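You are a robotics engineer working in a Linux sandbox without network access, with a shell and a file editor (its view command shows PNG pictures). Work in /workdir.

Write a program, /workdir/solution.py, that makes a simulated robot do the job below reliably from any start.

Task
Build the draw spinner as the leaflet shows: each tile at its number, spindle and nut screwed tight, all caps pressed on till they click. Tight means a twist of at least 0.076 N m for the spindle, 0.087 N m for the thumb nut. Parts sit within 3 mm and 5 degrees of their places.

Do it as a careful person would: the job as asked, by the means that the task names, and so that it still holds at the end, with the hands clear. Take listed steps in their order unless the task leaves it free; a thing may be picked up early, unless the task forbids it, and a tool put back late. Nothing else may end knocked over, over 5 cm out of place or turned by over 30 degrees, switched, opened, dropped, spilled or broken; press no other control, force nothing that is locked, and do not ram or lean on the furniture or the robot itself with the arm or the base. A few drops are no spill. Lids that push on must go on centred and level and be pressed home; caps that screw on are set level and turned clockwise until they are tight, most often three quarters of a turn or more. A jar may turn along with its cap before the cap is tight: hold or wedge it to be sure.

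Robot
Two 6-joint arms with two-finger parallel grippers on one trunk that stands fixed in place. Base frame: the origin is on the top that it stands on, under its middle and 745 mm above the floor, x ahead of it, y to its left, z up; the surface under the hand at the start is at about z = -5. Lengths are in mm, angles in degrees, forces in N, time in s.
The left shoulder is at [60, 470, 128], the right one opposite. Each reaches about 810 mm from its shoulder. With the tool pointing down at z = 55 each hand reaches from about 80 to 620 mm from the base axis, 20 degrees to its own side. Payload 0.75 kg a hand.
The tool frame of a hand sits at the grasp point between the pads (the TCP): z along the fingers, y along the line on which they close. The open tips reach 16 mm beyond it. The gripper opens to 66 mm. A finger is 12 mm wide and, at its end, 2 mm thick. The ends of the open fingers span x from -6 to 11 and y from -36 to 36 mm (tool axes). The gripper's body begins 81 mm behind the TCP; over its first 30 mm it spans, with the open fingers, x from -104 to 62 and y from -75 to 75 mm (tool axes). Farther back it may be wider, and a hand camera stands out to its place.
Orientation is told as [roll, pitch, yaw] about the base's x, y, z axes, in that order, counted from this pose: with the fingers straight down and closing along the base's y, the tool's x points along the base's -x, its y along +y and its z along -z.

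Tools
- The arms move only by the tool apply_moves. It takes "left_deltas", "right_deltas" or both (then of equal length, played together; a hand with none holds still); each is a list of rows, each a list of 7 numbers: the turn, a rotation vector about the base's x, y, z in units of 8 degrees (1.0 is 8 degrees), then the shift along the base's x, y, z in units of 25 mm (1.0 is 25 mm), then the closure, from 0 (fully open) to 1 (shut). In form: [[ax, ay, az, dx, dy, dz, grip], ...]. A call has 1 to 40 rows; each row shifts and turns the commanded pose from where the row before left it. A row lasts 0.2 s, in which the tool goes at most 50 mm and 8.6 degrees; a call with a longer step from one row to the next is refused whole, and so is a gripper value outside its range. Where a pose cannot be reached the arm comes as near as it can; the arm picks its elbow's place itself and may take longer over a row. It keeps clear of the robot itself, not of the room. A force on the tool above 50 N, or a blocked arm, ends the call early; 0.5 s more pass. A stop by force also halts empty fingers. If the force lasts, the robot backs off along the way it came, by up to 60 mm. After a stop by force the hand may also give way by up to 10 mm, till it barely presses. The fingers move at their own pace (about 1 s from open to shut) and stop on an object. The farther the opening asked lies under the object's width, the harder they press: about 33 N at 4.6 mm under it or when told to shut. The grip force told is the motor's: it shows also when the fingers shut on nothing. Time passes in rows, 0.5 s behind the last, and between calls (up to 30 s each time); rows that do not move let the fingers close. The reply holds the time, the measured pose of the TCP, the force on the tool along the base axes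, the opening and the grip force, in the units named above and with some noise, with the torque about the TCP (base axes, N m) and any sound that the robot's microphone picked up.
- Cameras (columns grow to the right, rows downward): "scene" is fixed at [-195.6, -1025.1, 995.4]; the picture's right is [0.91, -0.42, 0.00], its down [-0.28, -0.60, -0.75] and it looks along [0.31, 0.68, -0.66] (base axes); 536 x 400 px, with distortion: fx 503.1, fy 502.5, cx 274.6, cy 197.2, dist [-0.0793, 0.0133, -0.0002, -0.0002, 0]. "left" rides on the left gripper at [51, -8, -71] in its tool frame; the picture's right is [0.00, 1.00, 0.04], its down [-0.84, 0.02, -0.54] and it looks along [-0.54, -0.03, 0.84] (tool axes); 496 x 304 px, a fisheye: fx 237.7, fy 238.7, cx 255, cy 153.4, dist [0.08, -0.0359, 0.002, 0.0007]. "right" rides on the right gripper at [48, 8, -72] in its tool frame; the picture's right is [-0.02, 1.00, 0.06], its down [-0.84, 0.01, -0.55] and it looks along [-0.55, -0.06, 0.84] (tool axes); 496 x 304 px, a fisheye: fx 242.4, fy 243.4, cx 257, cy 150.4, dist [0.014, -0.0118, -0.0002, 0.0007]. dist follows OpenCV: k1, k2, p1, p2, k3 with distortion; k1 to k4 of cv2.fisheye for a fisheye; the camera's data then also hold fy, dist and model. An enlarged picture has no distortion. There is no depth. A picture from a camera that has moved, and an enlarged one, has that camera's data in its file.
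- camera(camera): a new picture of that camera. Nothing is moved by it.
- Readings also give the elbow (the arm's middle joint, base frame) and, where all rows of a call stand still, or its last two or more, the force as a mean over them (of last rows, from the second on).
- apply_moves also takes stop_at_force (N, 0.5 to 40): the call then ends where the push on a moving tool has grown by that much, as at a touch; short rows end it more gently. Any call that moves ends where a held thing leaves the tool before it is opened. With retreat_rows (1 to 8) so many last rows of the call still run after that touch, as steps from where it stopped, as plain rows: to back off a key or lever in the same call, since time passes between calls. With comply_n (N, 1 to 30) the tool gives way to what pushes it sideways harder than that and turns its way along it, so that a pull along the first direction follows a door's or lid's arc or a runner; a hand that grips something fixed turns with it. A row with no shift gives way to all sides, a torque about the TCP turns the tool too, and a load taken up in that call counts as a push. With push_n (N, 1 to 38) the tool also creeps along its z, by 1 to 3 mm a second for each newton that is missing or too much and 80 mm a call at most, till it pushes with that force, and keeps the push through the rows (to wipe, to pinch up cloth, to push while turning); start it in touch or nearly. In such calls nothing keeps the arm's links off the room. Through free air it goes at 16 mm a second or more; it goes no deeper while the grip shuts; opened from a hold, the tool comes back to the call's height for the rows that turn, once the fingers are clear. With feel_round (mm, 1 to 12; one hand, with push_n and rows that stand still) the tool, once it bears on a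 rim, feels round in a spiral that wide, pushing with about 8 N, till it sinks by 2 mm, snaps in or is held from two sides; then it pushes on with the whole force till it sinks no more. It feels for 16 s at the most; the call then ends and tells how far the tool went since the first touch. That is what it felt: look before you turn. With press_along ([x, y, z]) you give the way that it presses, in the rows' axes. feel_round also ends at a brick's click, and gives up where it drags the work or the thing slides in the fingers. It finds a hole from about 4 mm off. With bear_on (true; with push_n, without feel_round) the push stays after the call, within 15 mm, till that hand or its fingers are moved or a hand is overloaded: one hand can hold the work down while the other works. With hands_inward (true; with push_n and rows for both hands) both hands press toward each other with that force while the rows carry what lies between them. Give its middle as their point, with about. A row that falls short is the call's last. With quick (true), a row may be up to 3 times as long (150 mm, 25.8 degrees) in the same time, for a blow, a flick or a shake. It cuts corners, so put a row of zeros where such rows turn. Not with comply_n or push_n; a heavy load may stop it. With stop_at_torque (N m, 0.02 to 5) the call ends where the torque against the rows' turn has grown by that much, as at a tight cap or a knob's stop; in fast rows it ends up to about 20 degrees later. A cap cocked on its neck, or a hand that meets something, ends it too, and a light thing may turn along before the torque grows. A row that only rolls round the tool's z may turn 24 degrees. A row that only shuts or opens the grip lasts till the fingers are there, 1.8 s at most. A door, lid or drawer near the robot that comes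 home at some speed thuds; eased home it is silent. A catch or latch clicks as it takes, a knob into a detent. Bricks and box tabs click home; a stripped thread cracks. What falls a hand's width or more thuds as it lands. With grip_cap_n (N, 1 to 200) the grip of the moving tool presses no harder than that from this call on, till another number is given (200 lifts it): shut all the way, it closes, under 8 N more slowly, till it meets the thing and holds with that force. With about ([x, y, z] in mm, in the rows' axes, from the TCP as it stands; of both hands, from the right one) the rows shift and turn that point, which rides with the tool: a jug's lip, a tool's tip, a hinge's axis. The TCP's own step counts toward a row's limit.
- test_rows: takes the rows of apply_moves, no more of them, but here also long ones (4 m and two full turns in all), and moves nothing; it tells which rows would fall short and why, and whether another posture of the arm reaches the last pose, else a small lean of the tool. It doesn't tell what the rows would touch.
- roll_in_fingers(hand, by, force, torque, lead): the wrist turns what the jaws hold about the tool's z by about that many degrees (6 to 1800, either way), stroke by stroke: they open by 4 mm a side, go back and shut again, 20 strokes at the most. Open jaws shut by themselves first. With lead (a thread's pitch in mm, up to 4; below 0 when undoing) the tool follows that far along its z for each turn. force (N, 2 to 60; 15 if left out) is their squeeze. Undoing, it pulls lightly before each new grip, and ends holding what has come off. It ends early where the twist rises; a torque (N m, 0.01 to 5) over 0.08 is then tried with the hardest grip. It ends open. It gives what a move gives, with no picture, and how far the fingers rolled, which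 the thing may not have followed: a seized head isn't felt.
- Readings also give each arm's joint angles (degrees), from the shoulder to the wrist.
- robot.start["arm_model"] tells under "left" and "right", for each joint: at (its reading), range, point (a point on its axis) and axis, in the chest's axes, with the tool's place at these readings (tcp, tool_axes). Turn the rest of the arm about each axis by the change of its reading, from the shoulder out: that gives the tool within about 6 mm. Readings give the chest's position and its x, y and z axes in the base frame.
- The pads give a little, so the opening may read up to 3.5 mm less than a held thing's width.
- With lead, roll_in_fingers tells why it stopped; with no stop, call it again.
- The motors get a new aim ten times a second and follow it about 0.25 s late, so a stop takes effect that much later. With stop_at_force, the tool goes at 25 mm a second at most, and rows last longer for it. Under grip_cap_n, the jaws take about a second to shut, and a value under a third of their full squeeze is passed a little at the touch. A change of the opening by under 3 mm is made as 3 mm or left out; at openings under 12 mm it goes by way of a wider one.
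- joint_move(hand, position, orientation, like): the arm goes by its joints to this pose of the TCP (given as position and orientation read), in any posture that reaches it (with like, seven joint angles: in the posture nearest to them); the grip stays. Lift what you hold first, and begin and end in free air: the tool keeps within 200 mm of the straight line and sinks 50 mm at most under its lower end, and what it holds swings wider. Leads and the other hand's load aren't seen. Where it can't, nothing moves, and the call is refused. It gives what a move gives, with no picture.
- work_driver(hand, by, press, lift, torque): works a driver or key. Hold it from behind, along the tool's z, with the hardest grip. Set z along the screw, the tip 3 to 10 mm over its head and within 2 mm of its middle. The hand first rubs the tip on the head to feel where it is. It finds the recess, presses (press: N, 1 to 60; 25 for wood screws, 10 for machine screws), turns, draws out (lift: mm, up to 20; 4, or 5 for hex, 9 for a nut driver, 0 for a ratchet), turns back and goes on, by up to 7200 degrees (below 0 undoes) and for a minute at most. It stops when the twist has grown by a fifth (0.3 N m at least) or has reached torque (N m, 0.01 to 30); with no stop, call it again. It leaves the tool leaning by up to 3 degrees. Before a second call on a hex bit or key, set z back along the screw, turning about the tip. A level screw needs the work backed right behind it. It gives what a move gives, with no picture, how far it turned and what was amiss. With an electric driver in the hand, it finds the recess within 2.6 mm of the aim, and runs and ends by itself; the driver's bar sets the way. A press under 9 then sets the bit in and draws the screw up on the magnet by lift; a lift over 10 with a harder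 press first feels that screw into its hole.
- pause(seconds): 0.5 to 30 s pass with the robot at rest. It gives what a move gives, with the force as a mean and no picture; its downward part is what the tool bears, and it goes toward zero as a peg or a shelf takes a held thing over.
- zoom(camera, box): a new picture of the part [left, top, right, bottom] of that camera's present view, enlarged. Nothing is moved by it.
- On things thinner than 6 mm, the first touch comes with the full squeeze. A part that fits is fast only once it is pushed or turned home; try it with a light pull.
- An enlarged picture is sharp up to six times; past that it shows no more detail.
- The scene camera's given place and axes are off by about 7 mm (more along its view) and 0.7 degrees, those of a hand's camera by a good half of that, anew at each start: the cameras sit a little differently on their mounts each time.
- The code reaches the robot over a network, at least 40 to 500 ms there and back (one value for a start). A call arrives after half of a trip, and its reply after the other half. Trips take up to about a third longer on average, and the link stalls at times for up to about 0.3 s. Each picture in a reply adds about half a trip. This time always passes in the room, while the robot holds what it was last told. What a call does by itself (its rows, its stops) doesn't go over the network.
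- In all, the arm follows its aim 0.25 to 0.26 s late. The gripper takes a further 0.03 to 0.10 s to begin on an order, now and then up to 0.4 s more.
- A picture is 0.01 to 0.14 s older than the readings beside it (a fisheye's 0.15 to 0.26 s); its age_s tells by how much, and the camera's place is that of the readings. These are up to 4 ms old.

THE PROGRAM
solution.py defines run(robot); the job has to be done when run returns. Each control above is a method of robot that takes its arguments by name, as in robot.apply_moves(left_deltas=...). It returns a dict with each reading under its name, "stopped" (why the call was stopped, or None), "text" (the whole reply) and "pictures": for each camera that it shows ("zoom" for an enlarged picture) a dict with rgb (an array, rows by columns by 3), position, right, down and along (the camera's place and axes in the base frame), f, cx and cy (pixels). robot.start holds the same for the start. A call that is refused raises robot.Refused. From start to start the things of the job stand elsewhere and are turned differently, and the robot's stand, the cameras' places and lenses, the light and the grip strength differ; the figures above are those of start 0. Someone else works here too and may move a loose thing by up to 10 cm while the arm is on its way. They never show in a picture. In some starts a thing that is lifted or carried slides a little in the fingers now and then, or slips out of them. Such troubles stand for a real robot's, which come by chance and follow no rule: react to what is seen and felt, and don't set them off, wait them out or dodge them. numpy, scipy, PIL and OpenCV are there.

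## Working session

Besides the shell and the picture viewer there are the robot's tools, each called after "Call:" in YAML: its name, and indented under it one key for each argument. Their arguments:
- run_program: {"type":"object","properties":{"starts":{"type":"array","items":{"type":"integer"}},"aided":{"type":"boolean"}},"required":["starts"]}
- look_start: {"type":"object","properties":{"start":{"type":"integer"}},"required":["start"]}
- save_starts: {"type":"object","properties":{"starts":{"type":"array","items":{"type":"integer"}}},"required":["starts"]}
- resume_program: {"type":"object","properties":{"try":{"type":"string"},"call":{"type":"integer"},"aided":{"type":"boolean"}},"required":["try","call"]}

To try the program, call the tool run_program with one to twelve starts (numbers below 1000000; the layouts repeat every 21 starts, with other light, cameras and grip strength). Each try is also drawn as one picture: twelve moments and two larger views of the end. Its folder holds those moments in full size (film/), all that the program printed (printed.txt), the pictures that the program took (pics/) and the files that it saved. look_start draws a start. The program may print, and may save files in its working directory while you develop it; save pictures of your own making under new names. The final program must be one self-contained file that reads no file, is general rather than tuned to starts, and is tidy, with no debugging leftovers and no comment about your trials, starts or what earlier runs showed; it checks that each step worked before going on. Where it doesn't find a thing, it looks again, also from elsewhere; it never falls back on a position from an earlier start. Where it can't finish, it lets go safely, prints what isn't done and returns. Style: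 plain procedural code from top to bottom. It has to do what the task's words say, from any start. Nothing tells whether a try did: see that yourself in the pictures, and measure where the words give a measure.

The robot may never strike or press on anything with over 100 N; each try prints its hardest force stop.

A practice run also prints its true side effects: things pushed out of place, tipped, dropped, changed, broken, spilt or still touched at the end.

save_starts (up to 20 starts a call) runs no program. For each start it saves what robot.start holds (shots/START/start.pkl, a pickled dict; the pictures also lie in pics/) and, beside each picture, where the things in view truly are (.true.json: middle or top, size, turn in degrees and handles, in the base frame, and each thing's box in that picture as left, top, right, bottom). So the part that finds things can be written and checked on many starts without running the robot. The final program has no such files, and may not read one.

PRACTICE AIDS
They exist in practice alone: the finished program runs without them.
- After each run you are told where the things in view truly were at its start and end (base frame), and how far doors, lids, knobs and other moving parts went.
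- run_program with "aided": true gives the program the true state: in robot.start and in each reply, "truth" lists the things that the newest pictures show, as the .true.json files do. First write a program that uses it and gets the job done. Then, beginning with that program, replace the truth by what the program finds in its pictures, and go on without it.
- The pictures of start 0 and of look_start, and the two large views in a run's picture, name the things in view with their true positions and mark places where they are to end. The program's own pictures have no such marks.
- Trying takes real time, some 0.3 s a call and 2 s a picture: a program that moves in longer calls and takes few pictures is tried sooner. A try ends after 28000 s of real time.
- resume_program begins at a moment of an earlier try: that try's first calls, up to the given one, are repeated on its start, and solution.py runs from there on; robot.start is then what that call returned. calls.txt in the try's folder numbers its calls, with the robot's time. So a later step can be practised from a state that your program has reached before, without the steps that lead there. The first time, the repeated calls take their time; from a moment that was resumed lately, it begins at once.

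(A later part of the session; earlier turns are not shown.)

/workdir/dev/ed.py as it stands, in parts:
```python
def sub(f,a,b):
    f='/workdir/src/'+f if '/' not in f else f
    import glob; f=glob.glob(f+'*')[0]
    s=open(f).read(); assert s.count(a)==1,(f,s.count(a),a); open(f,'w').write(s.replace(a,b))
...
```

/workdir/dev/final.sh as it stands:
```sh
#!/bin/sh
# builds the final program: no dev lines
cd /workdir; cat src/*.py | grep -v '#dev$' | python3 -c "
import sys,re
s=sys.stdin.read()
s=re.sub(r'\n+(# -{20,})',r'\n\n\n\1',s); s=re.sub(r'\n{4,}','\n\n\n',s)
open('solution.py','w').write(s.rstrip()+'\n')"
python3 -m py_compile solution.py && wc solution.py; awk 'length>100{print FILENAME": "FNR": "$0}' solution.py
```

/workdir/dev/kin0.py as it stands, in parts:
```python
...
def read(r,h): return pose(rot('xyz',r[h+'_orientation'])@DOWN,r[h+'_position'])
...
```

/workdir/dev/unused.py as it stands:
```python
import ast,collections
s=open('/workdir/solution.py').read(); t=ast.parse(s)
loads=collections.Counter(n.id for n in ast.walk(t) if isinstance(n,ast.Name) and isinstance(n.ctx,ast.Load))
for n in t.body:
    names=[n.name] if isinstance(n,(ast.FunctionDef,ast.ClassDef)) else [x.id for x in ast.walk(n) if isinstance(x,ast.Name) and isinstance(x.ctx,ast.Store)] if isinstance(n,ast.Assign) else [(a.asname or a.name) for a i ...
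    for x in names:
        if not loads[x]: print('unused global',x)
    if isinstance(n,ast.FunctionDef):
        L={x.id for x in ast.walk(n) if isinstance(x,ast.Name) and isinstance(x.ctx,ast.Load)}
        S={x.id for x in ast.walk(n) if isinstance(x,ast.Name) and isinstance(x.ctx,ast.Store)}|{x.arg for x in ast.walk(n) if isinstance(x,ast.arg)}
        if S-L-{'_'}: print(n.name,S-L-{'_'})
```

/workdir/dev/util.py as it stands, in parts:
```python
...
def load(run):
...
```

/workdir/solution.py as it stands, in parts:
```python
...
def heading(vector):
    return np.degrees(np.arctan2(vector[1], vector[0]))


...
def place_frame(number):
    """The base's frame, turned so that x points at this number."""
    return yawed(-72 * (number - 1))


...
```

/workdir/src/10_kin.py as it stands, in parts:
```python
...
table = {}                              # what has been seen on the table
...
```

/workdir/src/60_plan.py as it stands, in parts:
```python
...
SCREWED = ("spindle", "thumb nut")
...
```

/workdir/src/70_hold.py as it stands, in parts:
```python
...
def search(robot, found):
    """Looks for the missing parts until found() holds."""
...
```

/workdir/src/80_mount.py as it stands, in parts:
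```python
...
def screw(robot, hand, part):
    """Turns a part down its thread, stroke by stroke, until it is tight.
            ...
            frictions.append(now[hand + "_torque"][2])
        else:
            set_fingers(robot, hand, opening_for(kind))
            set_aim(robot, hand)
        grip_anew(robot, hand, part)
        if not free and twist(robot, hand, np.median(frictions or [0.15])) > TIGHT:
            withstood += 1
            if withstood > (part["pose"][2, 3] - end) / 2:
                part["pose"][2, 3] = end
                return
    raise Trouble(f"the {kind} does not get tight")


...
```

```bash
cd /workdir && cat > dev/w3.py <<'E'
import pickle,sys,glob,numpy as np
sys.path.insert(0,'/workdir')
import solution as S
for run in sum([sorted(glob.glob(f'runs/{r}_start*')) for r in sys.argv[1:]],[]):
    try: f=open(f'{run}/log.pkl','rb')
    except: continue
    yaw=None; rows=[]; base=None; tiles={}
    while True:
        try: n,name,kw,d,t=pickle.load(f)
        except EOFError: break
        for T in d.get('truth') or []:
            if 'arrow' in T['name']: yaw=T['yaw']
            if 'blue team' in T['name']: blue=T['yaw']
        if name=='note:base': base=kw['pose']
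        if name in('note:close','note:shut','note:held','note:after') and kw['kind']=='arrow':
            rows.append(f"{name[5:]} {(S.heading(kw['pose'][:,0])-yaw+180)%360-180:+.1f}")
    print(run[5:],' '.join(rows[-4:]),'| end-base',round((yaw-S.heading((base@S.place_frame(4))[:,0])+180)%360-180,1),'end-blue',(yaw-blue+180)%360-180)
E
python3 dev/w3.py 040 043 046
```

```text
040_start55 close +0.4 shut +0.3 held +0.2 after +0.2 | end-base -144.1 end-blue 126.0
040_start63 close +1.1 shut +0.6 held +0.8 after +1.1 | end-base -25.7 end-blue -115.0
040_start65 close +0.3 shut +0.1 held -0.1 after +0.2 | end-base 6.1 end-blue -84.0
040_start66 close -0.0 shut -0.2 held -0.9 after -0.5 | end-base 127.0 end-blue 37.0
040_start67 close +0.3 shut +0.6 held +0.8 after +0.9 | end-base 125.3 end-blue 36.0
040_start68 close +0.7 shut +0.8 held +0.7 after +0.3 | end-base 125.3 end-blue 36.0
040_start69 close -0.1 shut -0.1 held -0.5 after -0.1 | end-base -144.8 end-blue 125.0
040_start70 close -0.3 shut -0.3 held -0.1 after -0.3 | end-base 96.0 end-blue 6.0
040_start71 close +0.2 shut +0.1 held -0.5 after +0.4 | end-base -24.2 end-blue -114.0
040_start72 close -0.1 shut +0.3 held +0.2 after -0.1 | end-base -24.4 end-blue -115.0
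040_start73 close +0.0 shut -0.4 held -0.5 after +0.1 | end-base -173.6 end-blue 96.0
040_start74 close +0.0 shut +0.1 held -0.3 after -0.1 | end-base 155.4 end-blue 66.0
043_start100005 close -0.2 shut +0.3 held -0.3 after +0.0 | end-base -0.3 end-blue -91.0
043_start100006 close +0.5 shut +0.5 held +0.8 after +1.1 | end-base -1.3 end-blue -91.0
043_start100007 close +0.7 shut +0.8 held -0.2 after +0.6 | end-base -0.8 end-blue -90.0
043_start100008 close -0.1 shut -0.2 held -0.6 after -0.4 | end-base 0.7 end-blue -90.0
043_start100009 close -0.3 shut +0.4 held +0.5 after +0.1 | end-base -0.0 end-blue -90.0
043_start100010 close +0.5 shut +0.1 held -0.3 after -0.1 | end-base 0.4 end-blue -90.0
043_start100011 close -1.0 shut -0.9 held -0.5 after -0.4 | end-base 0.6 end-blue -90.0
043_start100012 close -0.2 shut -0.4 held -0.7 after -0.8 | end-base -0.1 end-blue -91.0
043_start100013 close +0.2 shut +0.2 held -0.3 after -0.5 | end-base 0.4 end-blue -90.0
043_start100014 close -0.2 shut -0.3 held -1.0 after -0.3 | end-base 0.1 end-blue -91.0
043_start100015 close +0.7 shut +0.6 held +0.3 after +0.1 | end-base -0.3 end-blue -90.0
043_start100016 close +0.4 shut +0.4 held -0.4 after +0.4 | end-base -0.4 end-blue -90.0
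046_start500006 close +0.1 shut +0.1 held +0.5 after -0.2 | end-base 3.2 end-blue -87.0
046_start500011 close +0.5 shut +0.6 held +0.5 after -0.1 | end-base -0.6 end-blue -91.0
046_start75 shut -0.2 held -0.4 held -0.7 after -0.8 | end-base -0.2 end-blue -91.0
```

```bash
cd /workdir && python3 - <<'E'
import pickle,numpy as np
f=open('runs/046_start500006/log.pkl','rb')
while True:
    try: n,name,kw,d,t=pickle.load(f)
    except EOFError: break
    if 895<=n<=905 and d: print(n,name,d['left_position'],d['left_orientation'],d['left_width'],d['left_force'])
E
cat dev/mk.sh; cat dev/ed.py; sed -n 1,50p src/80_mount.py; cat src/90_run.py | sed -n 75,100p; grep -n "restore" dev/*.py | head
```

```text
895 apply_moves [344.8, 75.3, 113.6] [-0.7, -20.0, -22.3] 22.9 [-0.2, 0.0, 3.1]
896 apply_moves [344.8, 75.7, 107.2] [-0.7, -20.0, -22.3] 22.9 [1.0, -0.5, 3.4]
897 apply_moves [345.2, 75.1, 102.2] [-0.7, -20.0, -22.3] 22.9 [-0.2, -1.1, 3.6]
898 apply_moves [345.1, 74.9, 97.3] [-0.9, -20.2, -22.2] 22.9 [0.3, -0.7, 3.8]
899 apply_moves [345.4, 74.7, 97.3] [-0.9, -20.3, -22.3] 22.9 [-0.7, 2.2, 6.0]
900 apply_moves [345.9, 74.4, 97.1] [-1.0, -20.5, -22.3] 22.9 [0.3, -0.6, 5.8]
901 apply_moves [346.0, 74.2, 97.1] [-1.0, -20.5, -22.2] 22.9 [-0.6, 1.5, 9.0]
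902 apply_moves [345.8, 74.5, 97.1] [-0.9, -20.5, -22.2] 22.9 [-0.4, 1.2, 3.1]
903 apply_moves [348.6, 79.3, 96.8] [-0.6, -19.8, -21.7] 36.6 [0.9, 0.9, 4.6]
904 apply_moves [344.8, 74.1, 138.2] [-0.9, -20.3, -21.9] 36.6 [1.2, -2.6, -5.7]
#!/bin/sh
# usage: dev/mk.sh [extra files...]  -> builds solution.py
cd /workdir; cat src/*.py "$@" > solution.py; python3 -m py_compile solution.py && wc -l solution.py
def sub(f,a,b):
    f='/workdir/src/'+f if '/' not in f else f
    import glob; f=glob.glob(f+'*')[0]
    s=open(f).read(); assert s.count(a)==1,(f,s.count(a),a); open(f,'w').write(s.replace(a,b))
def cut(f,a,z,b):
    "replace from a up to (not including) z"
    import glob; f=glob.glob('/workdir/src/'+f+'*')[0]
    s=open(f).read(); i=s.index(a); j=s.index(z,i+1) if z else len(s); open(f,'w').write(s[:i]+b+s[j:])

# ---------------------------------------------------------------- mounting

# Heights of a part's underside over the base: where it is clear of its stud or the spindle, where
# its hole meets that, where it comes to rest by itself, and where it ends.
HEIGHTS = {"tile": (33, 22, 0, 0), "stud cap": (33, 22, 15.3, 14), "spindle": (90, 9, 7, 0),
           "bearing": (96, 88, 24, 24), "arrow": (96, 88, 34, 34), "spacer": (96, 88, 54, 54),
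           "thumb nut": (96, 88, 72.5, 66), "end cap": (96, 88, 80, 78.5)}
HARDEST_PUSH = 44
PITCH = 1.25
STROKE = 160    # the roll to either side when screwing
TIGHT = 0.12    # the least twist, in N m beyond the joint's friction, that counts as tight


def put_on(robot, part, target):
    """Lowers the held part over its stud or the spindle until it rests at the target."""
    hand, kind = part["hand"], part["kind"]
    clear, entry, rest, _ = HEIGHTS[kind]
    seat = inverse(table["base"]) @ target
    if kind in SCREWED:
        seat = seat @ yawed(joints_for(hand, target @ inverse(part["held"]))[5] + STROKE)

    def rests_on(base, tolerance):
        off = (tool_pose(hand) @ part["held"] - base @ seat)[:3, 3]
        log(' ON' if -4.5 < off[2] < tolerance and np.hypot(*off[:2]) < 3.5 else ' STUCK', off, now[hand + '_force'])  #dev
        return -4.5 < off[2] < tolerance and np.hypot(*off[:2]) < 3.5

    for count, aside in enumerate([(0, 0)] * 3 + [(1, 0), (-0.5, 0.9), (-0.5, -0.9)]):
        if count == 2:
            search_base(robot, hand, part)
        base = come_over(robot, hand, shift(z=clear - rest) @ seat @ inverse(part["held"]), part)
        if kind in SCREWED and (abs(part["held"][0, 2]) > 0.07 or abs(part["held"][0, 3]) > 3):
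            raise Trouble(f"the {kind} sits askew in the fingers")
        tool = shift(*aside) @ base @ seat @ inverse(part["held"])
        over = shift(z=entry - rest + 3.5) @ tool
        move(robot, hand, shift(z=5) @ over, 15)
        settle(robot, hand, over)
        log(' over', (tool_pose(hand) - over)[:3, 3], softness(hand))  #dev
        if lower(robot, hand, shift(z=max(entry - rest - 5, -1)) @ tool, 2.3) < 3:
            any(lower(robot, hand, shift(z=-1.5) @ tool, force) < 3.5 for force in (3.5, 4.5, 5.5))
        tolerance = min(entry - rest - 0.5, 3.5) + 0.2 * count
        if not rests_on(base, tolerance):
            check_hold(robot, part)
        if rests_on(base, tolerance):
            part["pose"] = table["base"] @ seat
            return
        move(robot, hand, shift(z=7) @ over, 8)
    raise Trouble(f"the {kind} does not go on")


    """Runs an action. If it goes wrong, tells why, frees the hands and returns False."""
    try:
        action(robot, *arguments)
        return True
    except (Trouble, robot.Refused) as reason:
        print(f"{now['time']:.0f} s: {reason}")
        log('TROUBLE', reason, truth(robot, arguments[0]) if action is mount else '')  #dev
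        if action is not clear_hands:
            any(attempt(robot, clear_hands) for _ in range(3))
        return False


def run(robot):
    set_up(robot)
    left = list(STEPS)
    if any(attempt(robot, survey) for _ in range(2)):
        while left and any(attempt(robot, mount, left[0]) for _ in range(6)):
            log('DONE', *left[0], now['time'], truth(robot, left[0]))  #dev
            left.pop(0)
            table["tried"].clear()
        for hand in HANDS:
            attempt(robot, park, hand)
    if left:
        print("Not done:", ", ".join(f"{kind} {number}".strip() for kind, number in left))
    else:
        print("The spinner is built.")
dev/ex11.py:3:    restore('034_start53',200)
dev/ex13.py:2:    now.update(robot.start); restore('036_start62',297); table['tried']=[]
dev/ex14.py:2:    now.update(robot.start); restore('040_start65',90); table['tried']=[]
dev/ex15.py:2:    now.update(robot.start); restore('043_start100005',1041); table['tried']=[]
dev/ex6b.py:2:    now.update(robot.start); restore('014_start3',255); SCALE=(1,)
dev/ex7b.py:11:    now.update(robot.start); restore('014_start3',255); restore('018_start3',551); now.pop('heard',0)
dev/ex7c.py:16:    now.update(robot.start); restore('014_start3',255); restore('020_start3',550); h='right'
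dev/ex7d.py:16:    now.update(robot.start); restore('014_start3',255); restore('022_start3',611); h='right'; log(joints(h))
dev/ex7e.py:22:    now.update(robot.start); restore('014_start3',255); restore('023_start3',635); h='right'
dev/rec.py:10:def restore(run,call):Traceback (most recent call last):
  File "<stdin>", line 6, in <module>
KeyError: 'left_position'
```

```bash
cd /workdir && cp -r src dev/src_045 && python3 - <<'E'
import sys; sys.path.insert(0,'dev')
from ed import *
sub('80','''# Heights of a part's underside over the base: where it is clear of its stud or the spindle, where
# its hole meets that, where it comes to rest by itself, and where it ends.
''','''# Heights of a part's underside over the base: where it is clear of its stud or the spindle, where
# its hole meets that, down to where it is lowered, and where it ends. The spacer is let go just
# over the arrow, so that the fingertips do not turn that.
''')
sub('80','"spacer": (96, 88, 54, 54)','"spacer": (96, 88, 57, 54)')
sub('80','''                part["pose"][2, 3] = end
                return
''','''                return
''')
sub('90','''    if kind in SCREWED:
        screw(robot, hand, part)
''','''    if kind in SCREWED:
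        screw(robot, hand, part)
    if not kind.endswith("cap"):
        part["pose"][2, 3] = table["base"][2, 3] + end
''')
E
sed -n 36,62p src/90_run.py; grep -h "TROUBLE" runs/0{36,37,38,39,40,43,46}_start*/log.txt | grep -E "held thing|slipped" | sed 's/stopped in row.*measured one/DROP/' | cut -c1-170; for d in runs/042_* runs/045_*; do grep -H -E "left the tool|slipped" $d/printed.txt | cut -c1-90; done; df -h /workdir | tail -1
```

```text
def mount(robot, step):
    """Does one step of the leaflet, or what is left of it."""
    kind = step[0]
    clear, _, _, end = HEIGHTS[kind]
    part = next((part for part in table["parts"] if part.get("step") == step), None)
    if part is None:
        part, target = fetch(robot, *step)
        part["sounds"] = len(sounds)
        put_on(robot, part, target)
        part.update(step=step, put_by=part["hand"])
    hand = part["put_by"]
    make_room(robot, hand)
    if kind in SCREWED:
        screw(robot, hand, part)
    if not kind.endswith("cap"):
        part["pose"][2, 3] = table["base"][2, 3] + end
    if "hand" in part:
        let_go(robot, part, max(clear - end, 30))
    check_seat(robot, hand, part)
    if kind.endswith("cap"):
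        press(robot, part)


def clear_hands(robot):
    """Lifts both hands off the work and puts back a loose part that one of them holds."""
    for hand in HANDS:
106 TROUBLE the left arm was stopped: DROP [([-198.1, -369.5, -18.4], -100.0, 0)]
186 TROUBLE the left arm was stopped: DROP [([284.1, -104.5, -18.4], -126.0, 0)]
253 TROUBLE the left arm was stopped: DROP [([-63.4, 262.5, -16.2], 98.0, 0)]
883 TROUBLE the right arm was stopped: DROP [([-203.5, 171.6, -16.7], -102.0, 0)]
715 TROUBLE the right arm was stopped: DROP [([16.4, 208.8, -15.2], 82.0, 98)]
176 TROUBLE the left arm was stopped: DROP [([-179.3, 326.9, -17.9], 51.0, 0)]
187 TROUBLE the right arm was stopped: DROP [([-274.6, 2.6, -19.0], 94.0, 0)]
runs/042_start78/printed.txt:1186 s: the right arm was stopped: stopped in row 5 (right ha
runs/042_start79/printed.txt:180 s: the left arm was stopped: stopped in row 5 (left hand)
runs/042_start79/printed.txt:1236 s: the right arm was stopped: stopped in row 5 (right ha
runs/042_start83/printed.txt:1387 s: the right arm was stopped: stopped in row 10 (right h
runs/045_start500008/printed.txt:445 s: the left arm was stopped: stopped in row 3 (left h
runs/045_start500011/printed.txt:384 s: the left arm was stopped: stopped in row 4 (left h
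runs/045_start500012/printed.txt:885 s: the right arm was stopped: stopped in row 5 (right
/dev/vda        252G  7.5G   74G  10% /
```

```bash
cd /workdir && python3 - <<'E'
import glob,re,pickle,os
for f in sorted(glob.glob('runs/0[2-4]*_start*/log.txt')):
    L=open(f).read().split('\n'); plan=''
    drops=[]
    for l in L:
        if ' PLAN ' in l: plan=l
        if 'TROUBLE' in l and ('held thing' in l or 'slipped' in l):
            k=re.search(r'(lying spindle|tile|stud cap|spindle|bearing|arrow|spacer|thumb nut|end cap)',plan)
            drops.append((int(l.split()[0]),k.group(1) if k else '?'))
    if not drops or not os.path.exists(f[:-3]+'pkl'): 
        if drops: print(f,drops)
        continue
    g=open(f[:-3]+'pkl','rb'); R=[]
    while True:
        try: R.append(pickle.load(g))
        except Exception: break
    for n,k in drops:
        r=[x for x in R if x[0]==n and x[3]][0]
        h='left' if 'left_deltas' in r[2] else 'right'
        tl=set()
        for x in R:
            if n<x[0]<n+12:
                for T in x[3].get('truth') or []:
                    if k.replace('lying ','') in T['name'] and T['tilt']>5: tl.add(T['tilt'])
        print(f[5:-8],n,k,r[3].get(h+'_position'),'tilts',tl)
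E
```

```text
026_start47 200 tile None tilts set()
026_start47 767 bearing None tilts set()
033_start42 139 tile None tilts set()
033_start42 162 tile None tilts set()
034_start52 661 lying spindle None tilts {98}
034_start54 189 tile None tilts set()
034_start54 637 lying spindle None tilts {98}
036_start55 106 tile None tilts set()
036_start55 186 tile None tilts set()
040_start63 253 tile None tilts set()
040_start73 883 thumb nut None tilts set()
043_start100009 715 lying spindle None tilts {98}
043_start100010 176 tile None tilts set()
046_start500011 187 tile None tilts set()
```

```bash
cd /workdir && python3 - <<'E'
import glob,os,re,cv2,numpy as np
ims=[]
for d in sorted(glob.glob('runs/04[25]_start*')):
    for l in open(d+'/printed.txt'):
        if 'left the tool' in l or 'slipped' in l:
            t=float(l.split()[0])
            calls=[c.split() for c in open(d+'/calls.txt') if c[0].isdigit()]
            n=min(calls,key=lambda c:abs(float(c[1])-t))[0]
            z=[int(c[0]) for c in calls if c[3]=='zoom']
            fs=sorted(glob.glob(d+"/pics/*_zoom.png"),key=lambda f:int(os.path.basename(f).split('_')[0]))
            k=sum(v<int(n) for v in z)
            for f in (fs[k-1],fs[k+2]):
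                im=cv2.resize(cv2.imread(f),(200,200)); cv2.putText(im,d[5:],(3,14),0,.5,(0,255,255),1); ims.append(im)
cv2.imwrite('dev/out/a.png',np.vstack([np.hstack(ims[0::2]),np.hstack(ims[1::2])]))
E
```

```text
(no output)
```

View /workdir/dev/out/a.png

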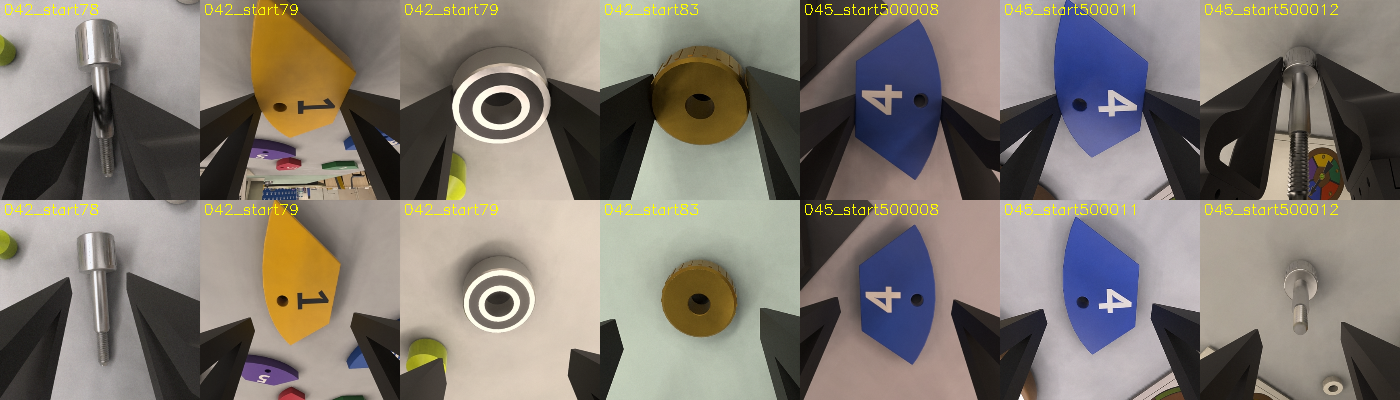

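```bash
cd /workdir && ./dev/final.sh && python3 dev/unused.py; diff dev/final_045.py solution.py; grep -n "log(\|truth\|#dev\|open(" solution.py; cp solution.py dev/final_047.py
```

```text
 1780 10353 81769 solution.py
unused global run
1506c1506,1507
< # its hole meets that, where it comes to rest by itself, and where it ends.
---
> # its hole meets that, down to where it is lowered, and where it ends. The spacer is let go just
> # over the arrow, so that the fingertips do not turn that.
1508c1509
<            "bearing": (96, 88, 24, 24), "arrow": (96, 88, 34, 34), "spacer": (96, 88, 54, 54),
---
>            "bearing": (96, 88, 24, 24), "arrow": (96, 88, 34, 34), "spacer": (96, 88, 57, 54),
1662d1662
<                 part["pose"][2, 3] = end
1730a1731,1732
>     if not kind.endswith("cap"):
>         part["pose"][2, 3] = table["base"][2, 3] + end
721:    shades = [masked(view, np.log(view["rgb"][..., 2] + 0.03)) for view in views]
```

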